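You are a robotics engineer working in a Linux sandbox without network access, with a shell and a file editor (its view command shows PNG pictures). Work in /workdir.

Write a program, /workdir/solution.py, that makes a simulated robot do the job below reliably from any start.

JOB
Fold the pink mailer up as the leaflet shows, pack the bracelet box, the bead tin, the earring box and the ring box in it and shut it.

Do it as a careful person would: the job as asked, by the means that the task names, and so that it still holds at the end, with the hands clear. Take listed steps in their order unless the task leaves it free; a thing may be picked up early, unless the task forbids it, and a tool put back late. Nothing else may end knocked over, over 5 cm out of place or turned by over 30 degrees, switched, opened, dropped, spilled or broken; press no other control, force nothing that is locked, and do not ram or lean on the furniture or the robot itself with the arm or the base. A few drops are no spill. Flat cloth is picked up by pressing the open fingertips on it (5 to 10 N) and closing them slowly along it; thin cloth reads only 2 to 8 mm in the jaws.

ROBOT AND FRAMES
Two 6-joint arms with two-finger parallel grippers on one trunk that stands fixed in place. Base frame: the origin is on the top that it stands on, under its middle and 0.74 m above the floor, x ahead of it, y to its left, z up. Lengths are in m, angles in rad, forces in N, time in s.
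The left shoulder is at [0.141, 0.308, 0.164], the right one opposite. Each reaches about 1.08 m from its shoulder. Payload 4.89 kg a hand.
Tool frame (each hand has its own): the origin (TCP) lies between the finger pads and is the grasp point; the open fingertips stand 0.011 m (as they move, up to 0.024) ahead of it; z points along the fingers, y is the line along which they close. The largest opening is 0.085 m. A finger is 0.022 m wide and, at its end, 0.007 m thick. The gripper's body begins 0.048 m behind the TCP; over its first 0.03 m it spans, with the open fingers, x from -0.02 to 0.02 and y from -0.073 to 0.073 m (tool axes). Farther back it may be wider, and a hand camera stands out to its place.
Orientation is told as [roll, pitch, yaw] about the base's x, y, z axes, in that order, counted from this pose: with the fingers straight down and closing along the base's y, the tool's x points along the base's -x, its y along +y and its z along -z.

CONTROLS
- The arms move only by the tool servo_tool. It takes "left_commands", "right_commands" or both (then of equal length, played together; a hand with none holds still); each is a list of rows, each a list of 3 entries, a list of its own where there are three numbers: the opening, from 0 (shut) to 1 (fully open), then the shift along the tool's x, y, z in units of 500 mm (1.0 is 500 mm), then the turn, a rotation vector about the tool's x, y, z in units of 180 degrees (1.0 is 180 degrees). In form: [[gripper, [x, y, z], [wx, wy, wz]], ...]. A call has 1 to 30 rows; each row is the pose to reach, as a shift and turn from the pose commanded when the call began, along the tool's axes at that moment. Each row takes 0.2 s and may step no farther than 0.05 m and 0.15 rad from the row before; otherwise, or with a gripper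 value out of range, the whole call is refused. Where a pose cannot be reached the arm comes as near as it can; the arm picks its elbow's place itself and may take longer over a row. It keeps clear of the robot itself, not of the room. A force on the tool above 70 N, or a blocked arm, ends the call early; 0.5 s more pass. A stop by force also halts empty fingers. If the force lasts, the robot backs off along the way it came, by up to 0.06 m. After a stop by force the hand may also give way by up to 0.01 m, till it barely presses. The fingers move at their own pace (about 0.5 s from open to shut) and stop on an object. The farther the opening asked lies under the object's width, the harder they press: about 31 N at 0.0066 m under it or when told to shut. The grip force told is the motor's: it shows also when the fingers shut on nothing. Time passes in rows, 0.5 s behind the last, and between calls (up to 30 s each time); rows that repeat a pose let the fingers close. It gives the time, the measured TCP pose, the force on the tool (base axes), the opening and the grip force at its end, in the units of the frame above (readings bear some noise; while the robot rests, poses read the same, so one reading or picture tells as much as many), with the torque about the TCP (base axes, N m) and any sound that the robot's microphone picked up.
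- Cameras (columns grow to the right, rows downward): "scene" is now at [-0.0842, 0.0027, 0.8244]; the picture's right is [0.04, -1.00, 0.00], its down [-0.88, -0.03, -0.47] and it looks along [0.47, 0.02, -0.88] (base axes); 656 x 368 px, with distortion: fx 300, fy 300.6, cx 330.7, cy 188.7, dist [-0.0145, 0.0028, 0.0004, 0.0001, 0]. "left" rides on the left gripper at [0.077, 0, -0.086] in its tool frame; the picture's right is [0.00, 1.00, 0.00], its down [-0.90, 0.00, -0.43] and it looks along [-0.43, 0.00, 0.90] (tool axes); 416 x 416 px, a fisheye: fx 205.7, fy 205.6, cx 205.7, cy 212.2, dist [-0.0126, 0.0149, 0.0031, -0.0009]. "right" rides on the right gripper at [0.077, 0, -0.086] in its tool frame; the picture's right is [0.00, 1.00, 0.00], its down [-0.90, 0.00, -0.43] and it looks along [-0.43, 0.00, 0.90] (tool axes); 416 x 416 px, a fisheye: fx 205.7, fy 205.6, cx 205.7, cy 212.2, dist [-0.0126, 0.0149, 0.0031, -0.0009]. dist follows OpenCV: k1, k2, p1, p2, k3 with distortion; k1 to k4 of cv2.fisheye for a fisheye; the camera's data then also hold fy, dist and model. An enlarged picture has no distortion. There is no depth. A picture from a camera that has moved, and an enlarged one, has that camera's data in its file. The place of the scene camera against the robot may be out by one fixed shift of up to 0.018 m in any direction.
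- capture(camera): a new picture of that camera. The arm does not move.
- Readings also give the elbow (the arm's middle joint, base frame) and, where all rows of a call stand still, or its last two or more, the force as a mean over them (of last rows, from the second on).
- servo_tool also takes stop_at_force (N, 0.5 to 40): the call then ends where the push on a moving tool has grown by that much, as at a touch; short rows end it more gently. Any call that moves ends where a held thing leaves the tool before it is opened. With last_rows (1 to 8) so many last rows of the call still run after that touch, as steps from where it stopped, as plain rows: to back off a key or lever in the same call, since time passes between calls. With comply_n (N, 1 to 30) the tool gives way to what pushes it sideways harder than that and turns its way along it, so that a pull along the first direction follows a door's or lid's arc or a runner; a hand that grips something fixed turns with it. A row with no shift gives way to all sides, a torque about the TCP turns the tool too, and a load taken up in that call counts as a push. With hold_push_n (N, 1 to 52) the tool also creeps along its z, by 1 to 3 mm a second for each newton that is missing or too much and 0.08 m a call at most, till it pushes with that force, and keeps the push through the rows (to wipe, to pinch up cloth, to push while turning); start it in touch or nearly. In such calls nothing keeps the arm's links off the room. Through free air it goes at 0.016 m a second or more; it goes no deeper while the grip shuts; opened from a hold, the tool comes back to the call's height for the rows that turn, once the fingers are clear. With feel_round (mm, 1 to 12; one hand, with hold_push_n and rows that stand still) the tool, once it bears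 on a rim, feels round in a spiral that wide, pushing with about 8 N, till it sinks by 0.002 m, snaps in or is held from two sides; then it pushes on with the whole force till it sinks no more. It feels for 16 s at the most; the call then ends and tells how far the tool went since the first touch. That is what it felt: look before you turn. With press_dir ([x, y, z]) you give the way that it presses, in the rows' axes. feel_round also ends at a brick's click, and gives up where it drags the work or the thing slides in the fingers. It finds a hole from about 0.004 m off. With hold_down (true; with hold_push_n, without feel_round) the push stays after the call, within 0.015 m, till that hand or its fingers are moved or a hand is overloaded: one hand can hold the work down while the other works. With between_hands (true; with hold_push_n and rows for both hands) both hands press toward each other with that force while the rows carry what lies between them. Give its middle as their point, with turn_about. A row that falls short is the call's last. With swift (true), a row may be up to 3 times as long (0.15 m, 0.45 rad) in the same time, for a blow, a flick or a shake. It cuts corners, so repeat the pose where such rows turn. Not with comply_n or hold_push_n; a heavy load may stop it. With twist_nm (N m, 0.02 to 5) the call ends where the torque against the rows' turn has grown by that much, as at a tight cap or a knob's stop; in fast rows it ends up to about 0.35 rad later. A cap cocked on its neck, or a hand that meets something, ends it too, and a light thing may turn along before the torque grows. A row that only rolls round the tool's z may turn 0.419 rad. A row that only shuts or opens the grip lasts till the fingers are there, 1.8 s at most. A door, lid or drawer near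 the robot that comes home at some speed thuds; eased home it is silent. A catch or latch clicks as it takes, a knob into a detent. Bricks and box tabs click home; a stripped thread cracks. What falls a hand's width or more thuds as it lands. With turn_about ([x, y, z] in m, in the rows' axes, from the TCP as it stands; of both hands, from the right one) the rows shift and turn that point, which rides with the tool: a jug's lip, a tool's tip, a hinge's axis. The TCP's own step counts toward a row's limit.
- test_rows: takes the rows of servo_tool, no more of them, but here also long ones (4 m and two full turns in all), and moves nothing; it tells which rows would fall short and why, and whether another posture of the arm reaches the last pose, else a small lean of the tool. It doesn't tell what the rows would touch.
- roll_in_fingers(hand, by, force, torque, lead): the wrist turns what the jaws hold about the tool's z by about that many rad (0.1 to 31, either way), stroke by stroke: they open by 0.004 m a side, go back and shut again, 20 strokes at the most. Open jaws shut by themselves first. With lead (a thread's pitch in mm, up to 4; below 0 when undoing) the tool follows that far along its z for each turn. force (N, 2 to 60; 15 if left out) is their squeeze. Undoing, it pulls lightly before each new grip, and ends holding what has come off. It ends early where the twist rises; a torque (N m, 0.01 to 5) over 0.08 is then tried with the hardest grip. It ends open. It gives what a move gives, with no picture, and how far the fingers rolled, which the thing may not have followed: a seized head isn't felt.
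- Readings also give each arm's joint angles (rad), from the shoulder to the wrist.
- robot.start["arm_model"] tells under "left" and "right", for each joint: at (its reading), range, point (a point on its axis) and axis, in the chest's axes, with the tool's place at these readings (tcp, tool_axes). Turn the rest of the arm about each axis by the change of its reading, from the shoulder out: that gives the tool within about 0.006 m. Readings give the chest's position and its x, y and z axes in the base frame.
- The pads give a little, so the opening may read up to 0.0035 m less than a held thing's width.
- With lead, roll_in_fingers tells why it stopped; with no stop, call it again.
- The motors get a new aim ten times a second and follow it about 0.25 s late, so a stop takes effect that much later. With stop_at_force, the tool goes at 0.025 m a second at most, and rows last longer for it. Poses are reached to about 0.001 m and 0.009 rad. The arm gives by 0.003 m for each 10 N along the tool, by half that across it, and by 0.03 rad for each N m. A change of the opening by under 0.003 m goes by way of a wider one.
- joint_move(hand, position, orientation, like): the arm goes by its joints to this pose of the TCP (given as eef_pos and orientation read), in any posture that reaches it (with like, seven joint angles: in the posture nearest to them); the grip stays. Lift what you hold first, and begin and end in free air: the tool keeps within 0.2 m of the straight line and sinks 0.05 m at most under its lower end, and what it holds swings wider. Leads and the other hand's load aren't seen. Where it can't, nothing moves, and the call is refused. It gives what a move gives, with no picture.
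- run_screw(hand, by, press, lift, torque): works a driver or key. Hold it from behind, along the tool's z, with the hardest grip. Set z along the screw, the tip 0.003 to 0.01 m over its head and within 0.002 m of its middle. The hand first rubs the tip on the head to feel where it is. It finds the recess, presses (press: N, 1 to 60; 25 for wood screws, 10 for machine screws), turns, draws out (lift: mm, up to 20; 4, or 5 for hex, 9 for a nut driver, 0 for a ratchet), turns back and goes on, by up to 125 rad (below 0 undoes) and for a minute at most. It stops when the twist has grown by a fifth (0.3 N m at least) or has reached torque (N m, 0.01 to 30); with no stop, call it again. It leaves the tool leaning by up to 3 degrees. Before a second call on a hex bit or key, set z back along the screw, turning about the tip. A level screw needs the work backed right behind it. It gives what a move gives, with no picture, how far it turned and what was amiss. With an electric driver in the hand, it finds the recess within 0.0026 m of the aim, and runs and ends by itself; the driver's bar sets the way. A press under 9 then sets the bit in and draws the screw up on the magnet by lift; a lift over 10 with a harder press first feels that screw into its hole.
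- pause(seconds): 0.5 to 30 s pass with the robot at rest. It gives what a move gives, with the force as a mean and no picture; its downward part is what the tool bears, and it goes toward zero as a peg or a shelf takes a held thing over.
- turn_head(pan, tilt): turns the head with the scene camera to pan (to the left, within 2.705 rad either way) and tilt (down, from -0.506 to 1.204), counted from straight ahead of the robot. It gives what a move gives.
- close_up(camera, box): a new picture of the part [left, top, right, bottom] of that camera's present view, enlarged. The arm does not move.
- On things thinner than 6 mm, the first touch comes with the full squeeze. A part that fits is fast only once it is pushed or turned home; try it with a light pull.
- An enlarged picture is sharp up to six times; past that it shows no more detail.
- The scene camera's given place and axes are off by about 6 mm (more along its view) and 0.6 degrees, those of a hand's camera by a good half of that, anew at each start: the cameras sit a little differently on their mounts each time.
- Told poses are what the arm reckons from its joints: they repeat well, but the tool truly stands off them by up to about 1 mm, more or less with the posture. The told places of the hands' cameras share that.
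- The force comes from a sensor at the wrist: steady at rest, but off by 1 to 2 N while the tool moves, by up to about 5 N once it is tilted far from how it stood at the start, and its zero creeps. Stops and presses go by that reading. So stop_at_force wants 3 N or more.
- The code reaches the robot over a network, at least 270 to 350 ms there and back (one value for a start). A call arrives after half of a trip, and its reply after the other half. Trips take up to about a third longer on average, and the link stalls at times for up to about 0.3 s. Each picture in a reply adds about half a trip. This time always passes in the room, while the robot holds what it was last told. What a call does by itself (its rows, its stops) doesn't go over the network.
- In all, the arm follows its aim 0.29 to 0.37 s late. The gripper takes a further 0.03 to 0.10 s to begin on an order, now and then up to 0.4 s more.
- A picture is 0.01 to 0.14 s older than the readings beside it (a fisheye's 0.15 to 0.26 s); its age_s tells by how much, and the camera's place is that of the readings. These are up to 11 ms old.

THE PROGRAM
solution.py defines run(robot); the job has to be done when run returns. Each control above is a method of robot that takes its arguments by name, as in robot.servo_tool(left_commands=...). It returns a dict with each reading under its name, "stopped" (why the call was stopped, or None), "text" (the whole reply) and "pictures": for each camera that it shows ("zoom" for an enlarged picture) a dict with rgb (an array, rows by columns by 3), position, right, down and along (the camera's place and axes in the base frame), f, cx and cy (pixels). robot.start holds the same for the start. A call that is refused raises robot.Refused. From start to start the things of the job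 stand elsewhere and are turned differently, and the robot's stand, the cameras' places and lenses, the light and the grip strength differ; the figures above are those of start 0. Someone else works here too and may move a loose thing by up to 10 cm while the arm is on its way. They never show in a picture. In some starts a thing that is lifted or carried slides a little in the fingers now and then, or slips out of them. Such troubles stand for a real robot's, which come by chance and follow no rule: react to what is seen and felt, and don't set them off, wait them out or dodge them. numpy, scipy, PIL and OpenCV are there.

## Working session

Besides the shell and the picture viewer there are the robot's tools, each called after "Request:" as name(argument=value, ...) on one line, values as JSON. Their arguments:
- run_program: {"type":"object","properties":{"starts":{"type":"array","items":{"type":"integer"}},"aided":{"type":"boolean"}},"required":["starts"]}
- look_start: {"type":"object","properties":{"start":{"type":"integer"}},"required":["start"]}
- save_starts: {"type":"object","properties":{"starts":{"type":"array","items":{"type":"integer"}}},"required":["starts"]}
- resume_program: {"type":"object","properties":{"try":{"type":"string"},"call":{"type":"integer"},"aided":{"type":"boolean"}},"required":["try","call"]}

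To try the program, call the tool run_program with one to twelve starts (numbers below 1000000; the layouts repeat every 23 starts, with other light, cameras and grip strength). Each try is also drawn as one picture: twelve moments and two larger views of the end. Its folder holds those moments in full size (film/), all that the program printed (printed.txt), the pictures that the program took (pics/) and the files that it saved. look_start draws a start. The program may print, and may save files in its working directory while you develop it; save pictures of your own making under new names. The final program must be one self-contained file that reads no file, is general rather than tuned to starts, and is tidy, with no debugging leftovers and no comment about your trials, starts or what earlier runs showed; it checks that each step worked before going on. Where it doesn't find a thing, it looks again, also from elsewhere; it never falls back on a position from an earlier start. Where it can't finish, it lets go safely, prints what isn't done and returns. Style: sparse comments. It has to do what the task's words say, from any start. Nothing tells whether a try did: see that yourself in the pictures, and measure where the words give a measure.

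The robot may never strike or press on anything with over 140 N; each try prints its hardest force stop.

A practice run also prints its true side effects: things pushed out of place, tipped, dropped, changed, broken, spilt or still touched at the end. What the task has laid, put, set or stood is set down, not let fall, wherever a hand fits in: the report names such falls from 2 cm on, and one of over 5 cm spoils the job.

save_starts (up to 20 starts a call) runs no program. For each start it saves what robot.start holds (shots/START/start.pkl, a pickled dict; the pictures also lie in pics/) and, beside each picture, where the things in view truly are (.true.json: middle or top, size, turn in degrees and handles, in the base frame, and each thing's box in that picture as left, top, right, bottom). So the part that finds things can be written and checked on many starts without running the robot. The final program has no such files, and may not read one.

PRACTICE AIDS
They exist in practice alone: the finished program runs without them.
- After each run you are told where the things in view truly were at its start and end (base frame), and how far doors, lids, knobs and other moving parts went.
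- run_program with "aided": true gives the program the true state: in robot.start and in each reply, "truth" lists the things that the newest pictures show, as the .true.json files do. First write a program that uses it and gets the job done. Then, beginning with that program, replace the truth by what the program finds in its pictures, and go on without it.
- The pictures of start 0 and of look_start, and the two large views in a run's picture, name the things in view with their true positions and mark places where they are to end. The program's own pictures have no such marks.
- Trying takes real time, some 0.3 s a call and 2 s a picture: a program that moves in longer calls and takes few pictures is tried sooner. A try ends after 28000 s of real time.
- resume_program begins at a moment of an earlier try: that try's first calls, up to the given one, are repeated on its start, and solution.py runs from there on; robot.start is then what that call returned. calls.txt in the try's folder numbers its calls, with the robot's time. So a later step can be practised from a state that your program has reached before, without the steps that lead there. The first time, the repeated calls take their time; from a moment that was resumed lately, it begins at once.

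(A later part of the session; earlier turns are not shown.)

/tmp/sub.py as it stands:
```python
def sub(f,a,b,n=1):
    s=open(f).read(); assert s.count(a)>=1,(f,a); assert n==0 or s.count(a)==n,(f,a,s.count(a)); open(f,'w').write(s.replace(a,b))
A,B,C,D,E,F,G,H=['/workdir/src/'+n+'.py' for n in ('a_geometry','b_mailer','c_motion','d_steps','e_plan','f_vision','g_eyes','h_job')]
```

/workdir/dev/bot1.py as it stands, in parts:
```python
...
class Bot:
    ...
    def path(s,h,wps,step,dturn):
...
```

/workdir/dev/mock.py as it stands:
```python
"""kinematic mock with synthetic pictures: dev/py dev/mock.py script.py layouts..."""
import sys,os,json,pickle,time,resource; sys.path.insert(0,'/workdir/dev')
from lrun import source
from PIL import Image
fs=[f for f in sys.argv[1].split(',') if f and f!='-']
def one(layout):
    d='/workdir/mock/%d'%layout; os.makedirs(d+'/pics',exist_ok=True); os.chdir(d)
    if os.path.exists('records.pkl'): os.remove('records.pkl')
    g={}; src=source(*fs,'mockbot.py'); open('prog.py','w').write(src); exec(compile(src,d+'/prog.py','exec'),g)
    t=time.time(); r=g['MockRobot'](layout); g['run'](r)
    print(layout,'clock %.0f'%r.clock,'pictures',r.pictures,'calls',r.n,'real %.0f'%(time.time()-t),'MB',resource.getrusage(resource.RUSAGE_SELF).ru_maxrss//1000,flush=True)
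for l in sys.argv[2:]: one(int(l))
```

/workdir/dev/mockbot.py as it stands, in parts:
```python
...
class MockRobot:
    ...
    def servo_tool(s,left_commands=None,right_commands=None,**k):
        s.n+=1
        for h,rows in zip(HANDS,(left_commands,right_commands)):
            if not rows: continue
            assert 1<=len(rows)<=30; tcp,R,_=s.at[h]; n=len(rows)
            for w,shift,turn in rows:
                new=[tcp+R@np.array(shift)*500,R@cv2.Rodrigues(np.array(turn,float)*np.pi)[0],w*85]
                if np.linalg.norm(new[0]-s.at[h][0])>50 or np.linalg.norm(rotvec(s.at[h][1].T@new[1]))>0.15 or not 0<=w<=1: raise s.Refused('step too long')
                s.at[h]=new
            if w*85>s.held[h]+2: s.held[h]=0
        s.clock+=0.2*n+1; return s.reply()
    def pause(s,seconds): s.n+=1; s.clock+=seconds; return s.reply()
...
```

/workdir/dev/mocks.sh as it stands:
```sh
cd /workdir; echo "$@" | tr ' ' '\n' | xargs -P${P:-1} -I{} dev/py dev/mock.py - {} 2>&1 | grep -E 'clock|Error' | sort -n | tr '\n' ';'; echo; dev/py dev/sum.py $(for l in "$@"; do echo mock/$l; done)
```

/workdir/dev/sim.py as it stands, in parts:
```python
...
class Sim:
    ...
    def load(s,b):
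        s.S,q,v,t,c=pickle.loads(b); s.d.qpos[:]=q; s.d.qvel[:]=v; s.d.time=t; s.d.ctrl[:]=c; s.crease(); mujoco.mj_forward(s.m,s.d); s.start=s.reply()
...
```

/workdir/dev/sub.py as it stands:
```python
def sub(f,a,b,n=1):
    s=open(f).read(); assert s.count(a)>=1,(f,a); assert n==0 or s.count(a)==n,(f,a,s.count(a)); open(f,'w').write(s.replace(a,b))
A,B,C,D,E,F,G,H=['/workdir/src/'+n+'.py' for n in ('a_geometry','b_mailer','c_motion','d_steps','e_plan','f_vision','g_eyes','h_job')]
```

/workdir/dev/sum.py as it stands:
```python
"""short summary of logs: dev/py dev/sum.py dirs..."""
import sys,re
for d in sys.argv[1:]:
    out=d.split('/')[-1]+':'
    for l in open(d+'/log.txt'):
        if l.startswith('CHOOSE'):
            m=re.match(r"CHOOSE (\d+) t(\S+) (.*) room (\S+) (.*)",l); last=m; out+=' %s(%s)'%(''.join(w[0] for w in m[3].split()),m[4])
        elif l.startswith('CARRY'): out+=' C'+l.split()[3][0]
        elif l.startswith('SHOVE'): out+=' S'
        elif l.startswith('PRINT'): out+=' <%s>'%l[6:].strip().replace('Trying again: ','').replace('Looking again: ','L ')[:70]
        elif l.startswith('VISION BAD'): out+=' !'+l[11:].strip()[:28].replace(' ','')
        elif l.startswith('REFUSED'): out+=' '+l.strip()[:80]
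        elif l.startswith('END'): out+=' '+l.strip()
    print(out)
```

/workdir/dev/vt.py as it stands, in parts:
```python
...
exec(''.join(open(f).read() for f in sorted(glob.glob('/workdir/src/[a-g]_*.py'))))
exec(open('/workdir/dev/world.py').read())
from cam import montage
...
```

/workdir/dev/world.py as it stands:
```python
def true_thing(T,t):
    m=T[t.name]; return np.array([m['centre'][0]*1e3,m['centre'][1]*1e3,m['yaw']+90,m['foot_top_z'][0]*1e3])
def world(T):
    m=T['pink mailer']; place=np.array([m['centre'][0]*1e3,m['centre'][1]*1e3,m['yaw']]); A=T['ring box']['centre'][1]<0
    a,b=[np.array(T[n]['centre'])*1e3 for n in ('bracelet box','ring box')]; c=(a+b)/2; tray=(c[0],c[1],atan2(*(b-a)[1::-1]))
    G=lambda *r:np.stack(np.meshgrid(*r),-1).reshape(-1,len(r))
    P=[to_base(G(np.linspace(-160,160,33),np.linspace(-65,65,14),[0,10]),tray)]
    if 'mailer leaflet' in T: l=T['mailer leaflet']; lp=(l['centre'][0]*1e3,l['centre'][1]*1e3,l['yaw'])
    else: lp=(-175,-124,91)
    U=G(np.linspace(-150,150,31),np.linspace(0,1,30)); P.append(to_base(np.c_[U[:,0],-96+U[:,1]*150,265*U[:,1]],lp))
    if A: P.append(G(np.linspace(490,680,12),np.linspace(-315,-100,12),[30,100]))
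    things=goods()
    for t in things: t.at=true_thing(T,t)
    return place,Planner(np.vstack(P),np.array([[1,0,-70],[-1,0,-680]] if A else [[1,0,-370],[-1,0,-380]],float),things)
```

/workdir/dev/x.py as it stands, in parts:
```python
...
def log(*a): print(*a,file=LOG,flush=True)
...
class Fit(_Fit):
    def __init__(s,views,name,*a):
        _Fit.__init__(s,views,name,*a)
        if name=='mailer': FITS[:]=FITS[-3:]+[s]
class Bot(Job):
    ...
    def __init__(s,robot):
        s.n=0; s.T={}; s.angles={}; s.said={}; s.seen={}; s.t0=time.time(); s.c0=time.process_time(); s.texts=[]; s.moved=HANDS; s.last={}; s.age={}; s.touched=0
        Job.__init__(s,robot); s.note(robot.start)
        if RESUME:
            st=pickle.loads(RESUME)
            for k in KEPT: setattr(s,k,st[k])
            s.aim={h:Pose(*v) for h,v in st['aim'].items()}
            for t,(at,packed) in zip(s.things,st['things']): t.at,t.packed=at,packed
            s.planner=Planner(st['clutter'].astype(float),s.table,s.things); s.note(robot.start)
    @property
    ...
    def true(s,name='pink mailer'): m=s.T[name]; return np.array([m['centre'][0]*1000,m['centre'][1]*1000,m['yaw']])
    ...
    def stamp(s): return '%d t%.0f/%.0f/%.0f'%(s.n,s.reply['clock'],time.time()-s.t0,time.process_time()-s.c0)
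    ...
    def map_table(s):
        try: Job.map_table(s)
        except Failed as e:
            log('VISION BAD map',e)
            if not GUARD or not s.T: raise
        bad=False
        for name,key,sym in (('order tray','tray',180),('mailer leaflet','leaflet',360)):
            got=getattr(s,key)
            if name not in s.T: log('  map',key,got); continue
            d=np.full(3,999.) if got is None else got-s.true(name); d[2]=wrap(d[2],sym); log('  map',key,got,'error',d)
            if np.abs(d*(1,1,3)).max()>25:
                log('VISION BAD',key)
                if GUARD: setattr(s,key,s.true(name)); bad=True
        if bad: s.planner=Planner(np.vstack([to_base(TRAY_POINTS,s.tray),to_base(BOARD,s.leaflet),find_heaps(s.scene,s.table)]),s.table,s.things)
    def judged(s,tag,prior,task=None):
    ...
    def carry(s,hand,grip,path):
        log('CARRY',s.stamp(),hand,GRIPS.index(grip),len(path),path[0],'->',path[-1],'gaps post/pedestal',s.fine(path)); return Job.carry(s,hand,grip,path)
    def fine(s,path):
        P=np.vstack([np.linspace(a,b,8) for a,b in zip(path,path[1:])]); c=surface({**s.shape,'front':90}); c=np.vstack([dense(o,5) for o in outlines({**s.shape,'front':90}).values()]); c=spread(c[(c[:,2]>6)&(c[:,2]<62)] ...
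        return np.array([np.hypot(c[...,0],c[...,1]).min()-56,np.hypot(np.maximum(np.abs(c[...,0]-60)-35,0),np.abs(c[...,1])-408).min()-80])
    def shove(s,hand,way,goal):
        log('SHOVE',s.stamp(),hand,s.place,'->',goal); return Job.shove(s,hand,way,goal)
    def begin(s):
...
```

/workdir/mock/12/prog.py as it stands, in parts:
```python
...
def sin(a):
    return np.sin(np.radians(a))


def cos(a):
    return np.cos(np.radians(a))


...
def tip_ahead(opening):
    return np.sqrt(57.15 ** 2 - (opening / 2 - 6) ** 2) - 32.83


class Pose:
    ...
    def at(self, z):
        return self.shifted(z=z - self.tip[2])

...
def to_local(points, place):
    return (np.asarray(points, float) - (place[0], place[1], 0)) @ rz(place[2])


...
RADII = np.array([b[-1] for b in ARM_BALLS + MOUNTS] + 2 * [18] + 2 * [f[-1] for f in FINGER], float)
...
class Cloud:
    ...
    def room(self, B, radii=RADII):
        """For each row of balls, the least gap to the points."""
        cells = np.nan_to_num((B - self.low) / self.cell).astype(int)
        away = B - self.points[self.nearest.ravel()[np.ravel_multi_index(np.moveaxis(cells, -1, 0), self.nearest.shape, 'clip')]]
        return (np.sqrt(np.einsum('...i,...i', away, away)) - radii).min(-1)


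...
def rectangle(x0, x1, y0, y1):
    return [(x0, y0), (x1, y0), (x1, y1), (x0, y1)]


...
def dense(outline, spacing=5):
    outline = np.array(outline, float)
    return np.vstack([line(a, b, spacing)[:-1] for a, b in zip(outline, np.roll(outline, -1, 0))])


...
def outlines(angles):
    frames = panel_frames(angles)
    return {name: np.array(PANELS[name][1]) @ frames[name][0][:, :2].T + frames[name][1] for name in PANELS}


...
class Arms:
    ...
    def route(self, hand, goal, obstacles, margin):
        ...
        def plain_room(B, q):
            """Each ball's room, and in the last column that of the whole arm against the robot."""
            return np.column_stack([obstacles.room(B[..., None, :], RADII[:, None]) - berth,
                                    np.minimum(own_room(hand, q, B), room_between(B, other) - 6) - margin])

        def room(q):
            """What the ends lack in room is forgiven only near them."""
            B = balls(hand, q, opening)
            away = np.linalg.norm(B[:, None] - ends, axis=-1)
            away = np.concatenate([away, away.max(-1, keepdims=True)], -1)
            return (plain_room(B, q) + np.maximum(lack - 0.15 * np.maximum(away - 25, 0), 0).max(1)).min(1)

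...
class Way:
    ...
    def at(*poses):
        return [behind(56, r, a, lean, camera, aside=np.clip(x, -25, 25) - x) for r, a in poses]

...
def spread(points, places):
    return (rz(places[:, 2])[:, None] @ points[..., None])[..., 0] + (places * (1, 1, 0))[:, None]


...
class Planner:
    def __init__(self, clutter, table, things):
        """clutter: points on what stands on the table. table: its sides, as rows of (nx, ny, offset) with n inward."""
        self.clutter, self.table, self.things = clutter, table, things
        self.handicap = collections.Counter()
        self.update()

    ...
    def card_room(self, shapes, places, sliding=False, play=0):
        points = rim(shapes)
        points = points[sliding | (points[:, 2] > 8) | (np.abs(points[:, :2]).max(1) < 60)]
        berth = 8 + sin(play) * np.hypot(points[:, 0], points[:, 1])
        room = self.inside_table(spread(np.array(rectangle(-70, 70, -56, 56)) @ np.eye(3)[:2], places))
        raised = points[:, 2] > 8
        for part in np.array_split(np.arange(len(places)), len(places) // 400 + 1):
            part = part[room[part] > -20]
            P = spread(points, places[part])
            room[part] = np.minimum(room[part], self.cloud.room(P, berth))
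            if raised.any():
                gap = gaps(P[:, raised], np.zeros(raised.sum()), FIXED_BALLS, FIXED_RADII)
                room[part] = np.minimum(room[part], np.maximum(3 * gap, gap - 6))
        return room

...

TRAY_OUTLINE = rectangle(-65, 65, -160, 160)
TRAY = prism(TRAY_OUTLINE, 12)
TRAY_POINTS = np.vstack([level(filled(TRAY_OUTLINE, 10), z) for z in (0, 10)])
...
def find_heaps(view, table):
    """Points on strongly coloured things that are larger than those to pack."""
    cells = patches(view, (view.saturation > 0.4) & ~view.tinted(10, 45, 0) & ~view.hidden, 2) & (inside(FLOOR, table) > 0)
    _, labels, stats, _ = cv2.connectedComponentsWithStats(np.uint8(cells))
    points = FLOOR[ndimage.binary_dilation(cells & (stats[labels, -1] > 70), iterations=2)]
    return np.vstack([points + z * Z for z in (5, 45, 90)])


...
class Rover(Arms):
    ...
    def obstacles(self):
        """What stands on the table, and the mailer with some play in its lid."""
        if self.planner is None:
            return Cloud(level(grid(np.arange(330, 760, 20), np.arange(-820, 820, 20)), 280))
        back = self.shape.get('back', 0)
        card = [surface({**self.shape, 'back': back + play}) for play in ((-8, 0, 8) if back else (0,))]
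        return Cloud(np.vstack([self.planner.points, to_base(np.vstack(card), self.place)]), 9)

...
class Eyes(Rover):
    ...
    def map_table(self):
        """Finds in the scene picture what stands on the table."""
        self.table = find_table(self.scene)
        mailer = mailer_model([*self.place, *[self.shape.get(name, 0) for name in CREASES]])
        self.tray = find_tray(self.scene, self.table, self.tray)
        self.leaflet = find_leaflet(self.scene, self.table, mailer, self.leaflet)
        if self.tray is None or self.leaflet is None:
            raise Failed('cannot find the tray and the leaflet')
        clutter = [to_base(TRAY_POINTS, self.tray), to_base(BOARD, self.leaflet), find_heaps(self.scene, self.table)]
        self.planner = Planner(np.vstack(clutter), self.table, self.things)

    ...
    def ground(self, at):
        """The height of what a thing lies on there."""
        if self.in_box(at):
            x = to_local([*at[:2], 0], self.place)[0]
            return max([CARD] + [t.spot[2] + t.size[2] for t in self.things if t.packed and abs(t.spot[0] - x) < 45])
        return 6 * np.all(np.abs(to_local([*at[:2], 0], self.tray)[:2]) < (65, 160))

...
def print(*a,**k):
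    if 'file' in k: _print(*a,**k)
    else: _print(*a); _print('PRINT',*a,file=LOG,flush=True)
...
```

```bash
cd /workdir; cp dev/sub.py /tmp/sub.py; cat > /tmp/e1.py <<'E'
from sub import *
sub(C,'''            """Each ball's room, and in the last column that of the whole arm against the robot."""
            return np.column_stack([obstacles.room(B[..., None, :], RADII[:, None]) - berth,''','''            """Each ball's room to the obstacles and the table, and in the last column the whole arm's to the robot."""
            return np.column_stack([np.minimum(obstacles.room(B[..., None, :], RADII[:, None]), B[..., 2] - RADII) - berth,''')
sub(E,'''    def __init__(self, clutter, table, things):
        """clutter: points on what stands on the table. table: its sides, as rows of (nx, ny, offset) with n inward."""
        self.clutter, self.table, self.things = clutter, table, things
''','''    def __init__(self, clutter, footprints, table, things):
        """clutter: points on what stands on the table. footprints: the places and half sizes of what flat card would push along.
        table: its sides, as rows of (nx, ny, offset) with n inward."""
        self.clutter, self.footprints, self.table, self.things = clutter, footprints, table, things
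''')
sub(E,'''            room[part] = np.minimum(room[part], self.cloud.room(P, berth))
''','''            room[part] = np.minimum(room[part], self.cloud.room(P, berth))
            for place, half in self.footprints if sliding else ():
                depth = (half - np.abs(to_local(P[:, ~raised], place)[..., :2])).min(-1)
                room[part] = np.minimum(room[part], np.where(depth > 0, -depth / 2 - berth[~raised], np.inf).min(1))
''')
sub(G,"self.planner = Planner(np.vstack(clutter), self.table, self.things)","self.planner = Planner(np.vstack(clutter), [(self.tray, TRAY_HALF), (self.leaflet, LEAFLET_HALF)], self.table, self.things)")
sub(G,"[:2]) < (65, 160))","[:2]) < TRAY_HALF)")
sub(F,"TRAY_OUTLINE = rectangle(-65, 65, -160, 160)\n","TRAY_HALF, LEAFLET_HALF = np.array([65, 160]), np.array([150, 97])\nTRAY_OUTLINE = rectangle(-65, 65, -160, 160)\n")
X='/workdir/dev/x.py'
sub(X,"Planner(st['clutter'].astype(float),s.table","Planner(st['clutter'].astype(float),[(s.tray,TRAY_HALF),(s.leaflet,LEAFLET_HALF)],s.table")
sub(X,"find_heaps(s.scene,s.table)]),s.table","find_heaps(s.scene,s.table)]),[],s.table")
sub(X,"'gaps post/pedestal',s.fine(path))","'gaps post/pedestal',s.fine(path),s.pushes(path))")
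sub(X,"log('SHOVE',s.stamp(),hand,s.place,'->',goal)","log('SHOVE',s.stamp(),hand,s.place,'->',goal,s.pushes([s.place,goal]))")
sub(X,"    def fine(s,path):","""    def pushes(s,path):
        P=np.vstack([np.linspace(a,b,8) for a,b in zip(path,path[1:])]); c=np.vstack([dense(o,5) for o in outlines({**s.shape,'front':90 if s.shape else 0}).values()]); c=spread(c[c[:,2]<10],P); out=''
        for n,half in (('order tray',TRAY_HALF),('mailer leaflet',LEAFLET_HALF)):
            if n in s.T:
                d=(half-np.abs(to_local(c,s.true(n))[...,:2])).min(-1).max(1)
                if d.max()>1: out+=' PUSHES %s %.0f->%.0f'%(n,d[0],d.max())
        return out
    def fine(s,path):""")
sub('/workdir/dev/world.py',"Planner(np.vstack(P),","Planner(np.vstack(P),[],")
sub('/workdir/dev/mockbot.py',"                s.at[h]=new\n","                s.at[h]=new\n                if new[0][2]+tip_ahead(new[2])*new[1][2,2]<-6: log('LOW',h,new[0])\n")
E
cd /tmp && python3 e1.py && cd /workdir && P=2 bash dev/mocks.sh 6 8 10 13 && grep -H "PUSHES\|LOW" mock/{6,8,10,13}/log.txt | cut -c1-200
```

```text
6 clock 821 pictures 114 calls 416 real 91 MB 260;8 clock 763 pictures 106 calls 386 real 87 MB 262;10 clock 857 pictures 128 calls 450 real 93 MB 258;13 clock 804 pictures 110 calls 404 real 73 MB 268;
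6: fw(-20) S fw(-2) bw(-20) Cr bw(14) rbe(-20) Cr rbe(19) rfe(18) lbe(-20) Cr lbe(17) lfe(14) low(21) row(-20) Cr row(13) liw(15) riw(25) rw(-12) Cr rw(21) lw(23) t(24) bb(16) bt(25) eb(25) rb(25) l(9) <The mailer is folded, packed and shut.> END 414 t811/91/86
8: !tray fw(24) bw(-20) Cr bw(14) rbe(4) rfe(5) lbe(-20) Cl lbe(15) lfe(17) low(21) row(3) liw(13) riw(13) rw(18) lw(16) t(15) bb(13) bt(18) eb(18) rb(18) l(-20) Cr l(23) <The mailer is folded, packed and shut.> END 384 t754/87/82
10: fw(-20) S fw(8) bw(-20) Cl bw(6) rbe(-20) Cr rbe(13) rfe(24) lfe(10) lbe(-20) Cl Cr lbe(15) low(12) row(-20) Cr row(13) liw(-20) Cr liw(19) riw(-20) Cr riw(9) rw(25) lw(22) t(24) bb(17) bt(25) eb(25) rb(25) l(-17) Cr l(23) <The mailer is folded, packed and shut.> END 448 t848/93/89
13: fw(-20) S fw(-0) bw(5) rbe(-20) Cr rbe(18) rfe(18) lbe(-20) Cr lbe(15) lfe(16) low(15) row(-20) Cr row(20) liw(24) riw(25) lw(-1) Cr rw(25) lw(25) t(14) bb(16) bt(25) eb(25) rb(19) l(10) <The mailer is folded, packed and shut.> END 402 t794/73/69
mock/6/log.txt:SHOVE 20 t46/9/8 left [ 98.1 135.9 273.1] -> [ 94.9 195.8 273.1]  PUSHES mailer leaflet 3->3
mock/8/log.txt:CARRY 40 t90/34/32 right 8 8 [ 236.3 -122.1   91. ] -> [ 276.3 -242.1   21. ] gaps post/pedestal [234.1  19.6]  PUSHES order tray 12->12
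```

```bash
cd /workdir; (P=2 bash dev/mocks.sh 1 3 5 7 9 11 15 17 18 20 21 0 2 4 12 14 16 19 22 > /tmp/mocks.txt 2>&1 &) ; cat > /tmp/fin.py <<'E'
import sys,pickle,glob,numpy as np
for d in sorted(glob.glob(sys.argv[1])):
    f=open(d+'/records.pkl','rb'); L=None; S=[]
    try:
        while 1:
            k,x=pickle.load(f)
            if k=='fit': S.append(x)
    except EOFError: pass
    x=[s for s in S if s['angles'].get('lid',0)<20][-1]; T=x['truth']; m=T['pink mailer']; a=np.radians(m['yaw']); R=np.array([[np.cos(a),-np.sin(a)],[np.sin(a),np.cos(a)]])
    out=[]
    for n in ('bracelet box','bead tin','earring box','ring box'):
        c=np.array(T[n]['centre'])*1e3; l=(c[:2]-np.array(m['centre'][:2])*1e3)@R
        out.append('%s(%.0f %.0f z%.0f top%.0f t%s)'%(n[:4],*l,c[2],T[n]['foot_top_z'][1]*1e3,T[n].get('tilt')))
    A=S[-1]['angles']
    print(d[-8:],*out,'| range %.0f..%.0f'%(min(A.values()),max(A.values())),len(A))
E
dev/py /tmp/fin.py 'runs/047_start*'
```

```text
start161 brac(-42 -2 z12 top22 t0) bead(32 -1 z13 top24 t0) earr(-34 13 z33 top44 t0) ring(34 -3 z35 top45 t0) | range 88..92 16
start167 brac(-44 -3 z12 top22 t0) bead(31 -3 z13 top24 t0) earr(-34 -2 z33 top44 t0) ring(32 -2 z35 top45 t0) | range 87..93 16
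start169 brac(-47 2 z12 top22 t0) bead(28 -5 z13 top24 t0) earr(-30 2 z33 top44 t0) ring(32 -1 z35 top45 t0) | range 88..92 16
start170 brac(-41 -1 z12 top22 t0) bead(31 0 z13 top24 t0) earr(-34 -2 z33 top44 t0) ring(32 -1 z35 top45 t180) | range 87..93 16
start172 brac(-42 -1 z12 top22 t0) bead(31 -1 z13 top24 t0) earr(-34 -2 z33 top44 t0) ring(32 -2 z35 top45 t0) | range 86..93 16
start174 brac(-42 -1 z12 top22 t0) bead(31 -2 z13 top24 t0) earr(-37 -3 z33 top44 t0) ring(32 -4 z35 top45 t0) | range 88..92 16
start177 brac(-43 -0 z12 top22 t0) bead(30 -1 z13 top24 t0) earr(-33 -1 z33 top44 t0) ring(33 2 z35 top45 t0) | range 85..94 16
start178 brac(-44 -3 z12 top22 t0) bead(31 -1 z13 top24 t0) earr(-32 7 z33 top44 t0) ring(34 -2 z35 top45 t0) | range 86..94 16
start179 brac(-42 -2 z12 top22 t0) bead(31 -6 z13 top24 t0) earr(-21 5 z33 top44 t0) ring(33 -1 z35 top45 t0) | range 87..94 16
start180 brac(-44 -1 z12 top22 t0) bead(31 -2 z13 top24 t0) earr(-34 -2 z33 top44 t0) ring(33 -0 z35 top45 t0) | range 85..94 16
start181 brac(-44 -1 z12 top22 t0) bead(30 -3 z13 top24 t0) earr(-18 11 z33 top50 t12) ring(32 -2 z35 top45 t0) | range 85..94 16
start182 brac(-45 1 z12 top22 t0) bead(31 1 z13 top24 t0) earr(-34 12 z33 top44 t0) ring(33 -1 z35 top45 t0) | range 84..95 16
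```

```bash
cd /workdir; sleep 560; cat /tmp/mocks.txt; for l in 1 3 5 7 9 11 15 17 18 20 21; do tail -1 mock/$l/log.txt | cut -c1-60; done
```

```text
  443 t862/107/100 travel [0 0 0 -0]  | r[529.5 233.1 360. ]
  429 t842/104/98 travel [-0 0 0 0]  | r[590.7 135.6 360. ] 
  450 t874/133/123 travel [-0 0 0 0]  | r[622.8 -70.8 360. ]
  480 t950/106/100 travel [-0 0 0 -0]  | r[511.9 326.6 360. 
  428 t822/98/93 travel [-2 1 0 -0]  | r[-311.    86.9  360.
  419 t832/82/78 travel [-0 0 0 0]  | r[539.8 269.9 360. ] F
  415 t802/83/78 travel [-0 -0 0 -0]  | r[-326.9   34.5  360
  447 t881/102/96 travel [0 0 0 0]  | r[ 637.  -223.5  360. 
  436 t842/90/85 travel [0 0 0 -0]  | r[421.5 226.4 360. ] F
  462 t923/100/95 travel [-0 0 0 0]  | r[616.1  43.7 360. ] 
  372 t739/86/82 let_go [-1 2 0 -0] l=-30 t=45 | r[116.1  -8
```

```bash
cd /workdir; while pgrep -f mock.py >/dev/null; do sleep 5; done; sleep 3; cat /tmp/mocks.txt | cut -c1-330; grep -H "PUSHES\|LOW" mock/*/log.txt | cut -c1-200
```

```text
0 clock 775 pictures 109 calls 390 real 81 MB 262;1 clock 862 pictures 121 calls 443 real 107 MB 260;2 clock 746 pictures 106 calls 376 real 75 MB 262;3 clock 842 pictures 118 calls 429 real 104 MB 272;4 clock 766 pictures 108 calls 386 real 92 MB 280;5 clock 874 pictures 126 calls 450 real 133 MB 303;7 clock 950 pictures 132 ca
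1: fw(-10) S fw(2) Cr fw(18) bw(-20) Cr bw(11) rbe(-20) Cr rbe(19) rfe(15) lbe(-20) Cr lbe(17) lfe(18) low(19) row(-20) Cr row(13) liw(13) riw(13) rw(-1) Cr rw(25) lw(25) t(24) bb(14) bt(25) eb(25) rb(25) l(11) <The mailer is folded, packed and shut.> END 441 t853/107/100
3: !thing fw(-20) S fw(4) bw(-20) Cr bw(17) rbe(-20) Cr rbe(25) rfe(-3) Cr rfe(18) lbe(-20) Cr lbe(15) lfe(16) low(16) row(-20) Cr row(18) liw(19) riw(12) rw(3) lw(10) t(24) bb(16) bt(25) eb(25) rb(25) l(-20) Cr l(15) <The mailer is folded, packed and shut.> END 427 t832/104/98
5: fw(-20) S fw(-3) S fw(2) bw(-18) Cr bw(14) rbe(-20) Cr rbe(23) rfe(16) lbe(-20) Cr lbe(13) lfe(-20) Cr lfe(9) low(8) row(12) liw(8) riw(-20) Cr riw(22) rw(12) lw(25) t(24) bb(18) bt(25) eb(21) rb(10) l(-20) Cr l(12) <The mailer is folded, packed and shut.> END 448 t864/133/123
7: fw(-20) S fw(14) bw(-20) Cr bw(-1) rbe(-20) Cl rbe(19) rfe(-20) Cl rfe(19) lfe(9) lbe(-20) Cl Cr lbe(7) row(15) low(-20) Cr low(15) riw(-13) Cr liw(17) riw(-20) Cr riw(10) lw(5) rw(-20) Cr rw(25) t(16) bb(16) bt(25) eb(24) rb(25) l(11) <The mailer is folded, packed and shut.> END 478 t940/106/100
9: !thing fw(-17) S fw(1) bw(-20) Cl bw(9) lfe(-0) Cr rbe(17) lbe(14) lfe(19) rfe(-10) Cr rfe(25) low(25) row(-2) Cr row(24) liw(25) riw(25) rw(-20) Cr rw(23) lw(25) t(25) bb(15) bt(25) eb(25) rb(25) l(10) <The mailer is folded, packed and shut.> END 426 t812/98/93
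11: fw(-20) S fw(-6) fw(-6) bw(-20) Cr bw(14) rbe(-20) Cr rbe(25) rfe(4) lbe(-20) Cr lbe(25) lfe(24) low(25) row(-20) Cr row(13) liw(15) riw(7) lw(8) rw(13) t(20) bb(14) bt(24) eb(25) rb(25) l(-20) Cr l(19) <The mailer is folded, packed and shut.> END 417 t822/82/77
15: fw(-20) S fw(-10) fw(-10) bw(-18) Cr bw(13) rbe(-20) Cr rbe(19) rfe(10) lbe(-20) Cr lbe(16) lfe(15) low(14) row(-20) Cr row(15) liw(18) riw(6) lw(-12) Cr rw(22) lw(15) t(22) bb(16) bt(23) eb(21) rb(14) l(7) <The mailer is folded, packed and shut.> END 413 t792/82/78
17: fw(-11) S fw(4) Cr fw(18) bw(-20) Cr bw(9) lbe(-16) Cr rbe(12) rfe(8) lbe(11) lfe(6) low(7) row(8) liw(9) riw(6) rw(-9) Cr rw(7) lw(25) t(25) bb(16) bt(25) eb(25) rb(25) l(-20) Cr l(15) <The mailer is folded, packed and shut.> END 444 t870/102/95
18: fw(-20) S fw(1) bw(-20) Cr bw(8) rbe(-20) Cr rbe(24) rfe(23) lbe(-20) Cr lbe(15) lfe(16) low(15) row(-20) Cr row(20) liw(-20) Cr liw(21) riw(-20) Cr riw(12) lw(12) rw(25) t(24) bb(16) bt(25) eb(25) rb(25) l(-20) Cr l(17) <The mailer is folded, packed and shut.> END 434 t832/90/85
20: fw(-20) S fw(-2) Cr fw(25) bw(-20) Cr bw(15) rbe(-20) Cr rbe(25) rfe(11) lbe(-20) Cr lbe(16) lfe(22) low(22) row(-20) Cr row(20) liw(7) riw(20) rw(3) lw(12) t(24) bb(14) bt(25) eb(25) rb(24) l(-20) Cr l(12) <The mailer is folded, packed and shut.> END 460 t914/100/94
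21: !thing fw(-20) S fw(-3) Cr fw(17) bw(-20) Cl bw(10) lbe(-14) Cr rbe(16) rfe(16) lfe(18) lbe(-20) Cr lbe(10) low(25) row(-20) Cr row(16) liw(9) riw(21) lw(-10) Cr rw(25) lw(9) t(24) bb(15) bt(25) eb(25) rb(25) l(-17) Cr l(25) <The mailer is folded, packed and shut.> END 470 t929/103/97
0: fw(25) bw(-20) Cr bw(19) rfe(9) lbe(14) lfe(25) rbe(-20) Cr rbe(15) row(13) low(-15) Cr low(13) liw(12) riw(9) rw(12) lw(15) t(20) bb(14) bt(22) eb(22) rb(22) l(22) <The mailer is folded, packed and shut.> END 388 t765/81/76
2: fw(25) bw(-20) Cr bw(17) rfe(6) lbe(13) lfe(16) rbe(-20) Cr rbe(15) low(9) row(7) liw(7) riw(7) rw(6) lw(6) t(6) bb(4) bt(4) eb(4) rb(4) l(4) <The mailer is folded, packed and shut.> END 374 t736/75/71
4: fw(25) bw(-20) Cr bw(19) rbe(17) rfe(25) lfe(17) lbe(-20) Cr lbe(23) low(19) row(17) liw(17) riw(18) rw(22) lw(24) t(22) bb(14) bt(21) eb(21) rb(21) l(-20) Cr l(21) <The mailer is folded, packed and shut.> END 384 t756/92/86
12: fw(25) bw(-17) Cr bw(25) rfe(12) lbe(24) lfe(25) rbe(-20) Cr rbe(14) low(14) row(14) liw(16) riw(20) rw(16) lw(17) t(15) bb(14) bt(15) eb(15) rb(15) l(15) <The mailer is folded, packed and shut.> END 377 t752/79/74
14: fw(25) bw(-20) Cr bw(17) rbe(25) rfe(25) lfe(1) Cr lbe(21) lfe(18) low(17) row(15) liw(17) riw(19) rw(21) lw(19) t(19) bb(14) bt(23) eb(20) rb(13) l(23) <The mailer is folded, packed and shut.> END 366 t722/73/68
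16: !thing fw(25) bw(-18) Cr bw(17) rfe(13) lbe(18) lfe(17) rbe(-20) Cr rbe(12) low(8) row(10) liw(11) riw(14) rw(9) lw(14) t(13) bb(12) bt(12) eb(12) rb(12) l(10) <The mailer is folded, packed and shut.> END 381 t750/86/80
19: fw(25) bw(-20) Cr bw(16) rbe(10) rfe(12) lbe(-20) Cr lbe(14) lfe(11) low(9) row(10) liw(12) riw(17) rw(15) lw(15) t(14) bb(11) bt(12) eb(12) rb(11) l(4) <The mailer is folded, packed and shut.> END 359 t689/81/77
22: fw(25) bw(-20) Cr bw(21) rbe(25) rfe(25) lfe(14) lbe(-20) Cr lbe(16) low(24) row(17) liw(25) riw(25) rw(25) lw(21) t(23) bb(18) bt(18) eb(18) rb(18) l(-7) Cr l(18) <The mailer is folded, packed and shut.> END 389 t779/91/89
mock/11/log.txt:SHOVE 20 t46/10/9 left [ 94.1 168.1 276.9] -> [ 90.1 200.9 276.9]  PUSHES mailer leaflet 4->4
mock/21/log.txt:SHOVE 23 t55/10/9 left [ 73. 159. 279.] -> [ 66.  203.5 279. ]  PUSHES mailer leaflet 2->2
mock/6/log.txt:SHOVE 20 t46/9/8 left [ 98.1 135.9 273.1] -> [ 94.9 195.8 273.1]  PUSHES mailer leaflet 3->3
mock/8/log.txt:CARRY 40 t90/34/32 right 8 8 [ 236.3 -122.1   91. ] -> [ 276.3 -242.1   21. ] gaps post/pedestal [234.1  19.6]  PUSHES order tray 12->12
```

```bash
cd /workdir; cp -r src bak/src_048; cat src/*.py > solution.py; python3 -m pyflakes solution.py 2>&1 | head; python3 -c "import ast;ast.parse(open('solution.py').read())"; head -22 solution.py; grep -n "open(\|truth\|pickle\|print(" solution.py
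```

```text
python3.13: No module named pyflakes
"""Folds the pink mailer, packs the four things in it and shuts it. Lengths are in mm, angles in degrees."""
import collections
import contextlib
import functools
import itertools

import cv2
import numpy as np
from scipy import ndimage, sparse
from scipy.spatial import ConvexHull, cKDTree
from scipy.spatial.transform import Rotation

HANDS = ('left', 'right')
OTHER = {'left': 'right', 'right': 'left'}
X, Y, Z = np.eye(3)
DOWN = np.diag([-1., 1., -1.])
FLIP_Y = np.array([1., -1., 1.])


class Failed(Exception):
    """A step cannot be done."""

1961:                print('Once more:', trouble)
1974:                print('Trying again:', trouble)
1986:        print('The mailer is folded, packed and shut.')
1988:        print('Stopped: %s. Not done: %s.' % (trouble, ', '.join(t.name for step in open_steps(job.shape, job.things) for t in step)))
```

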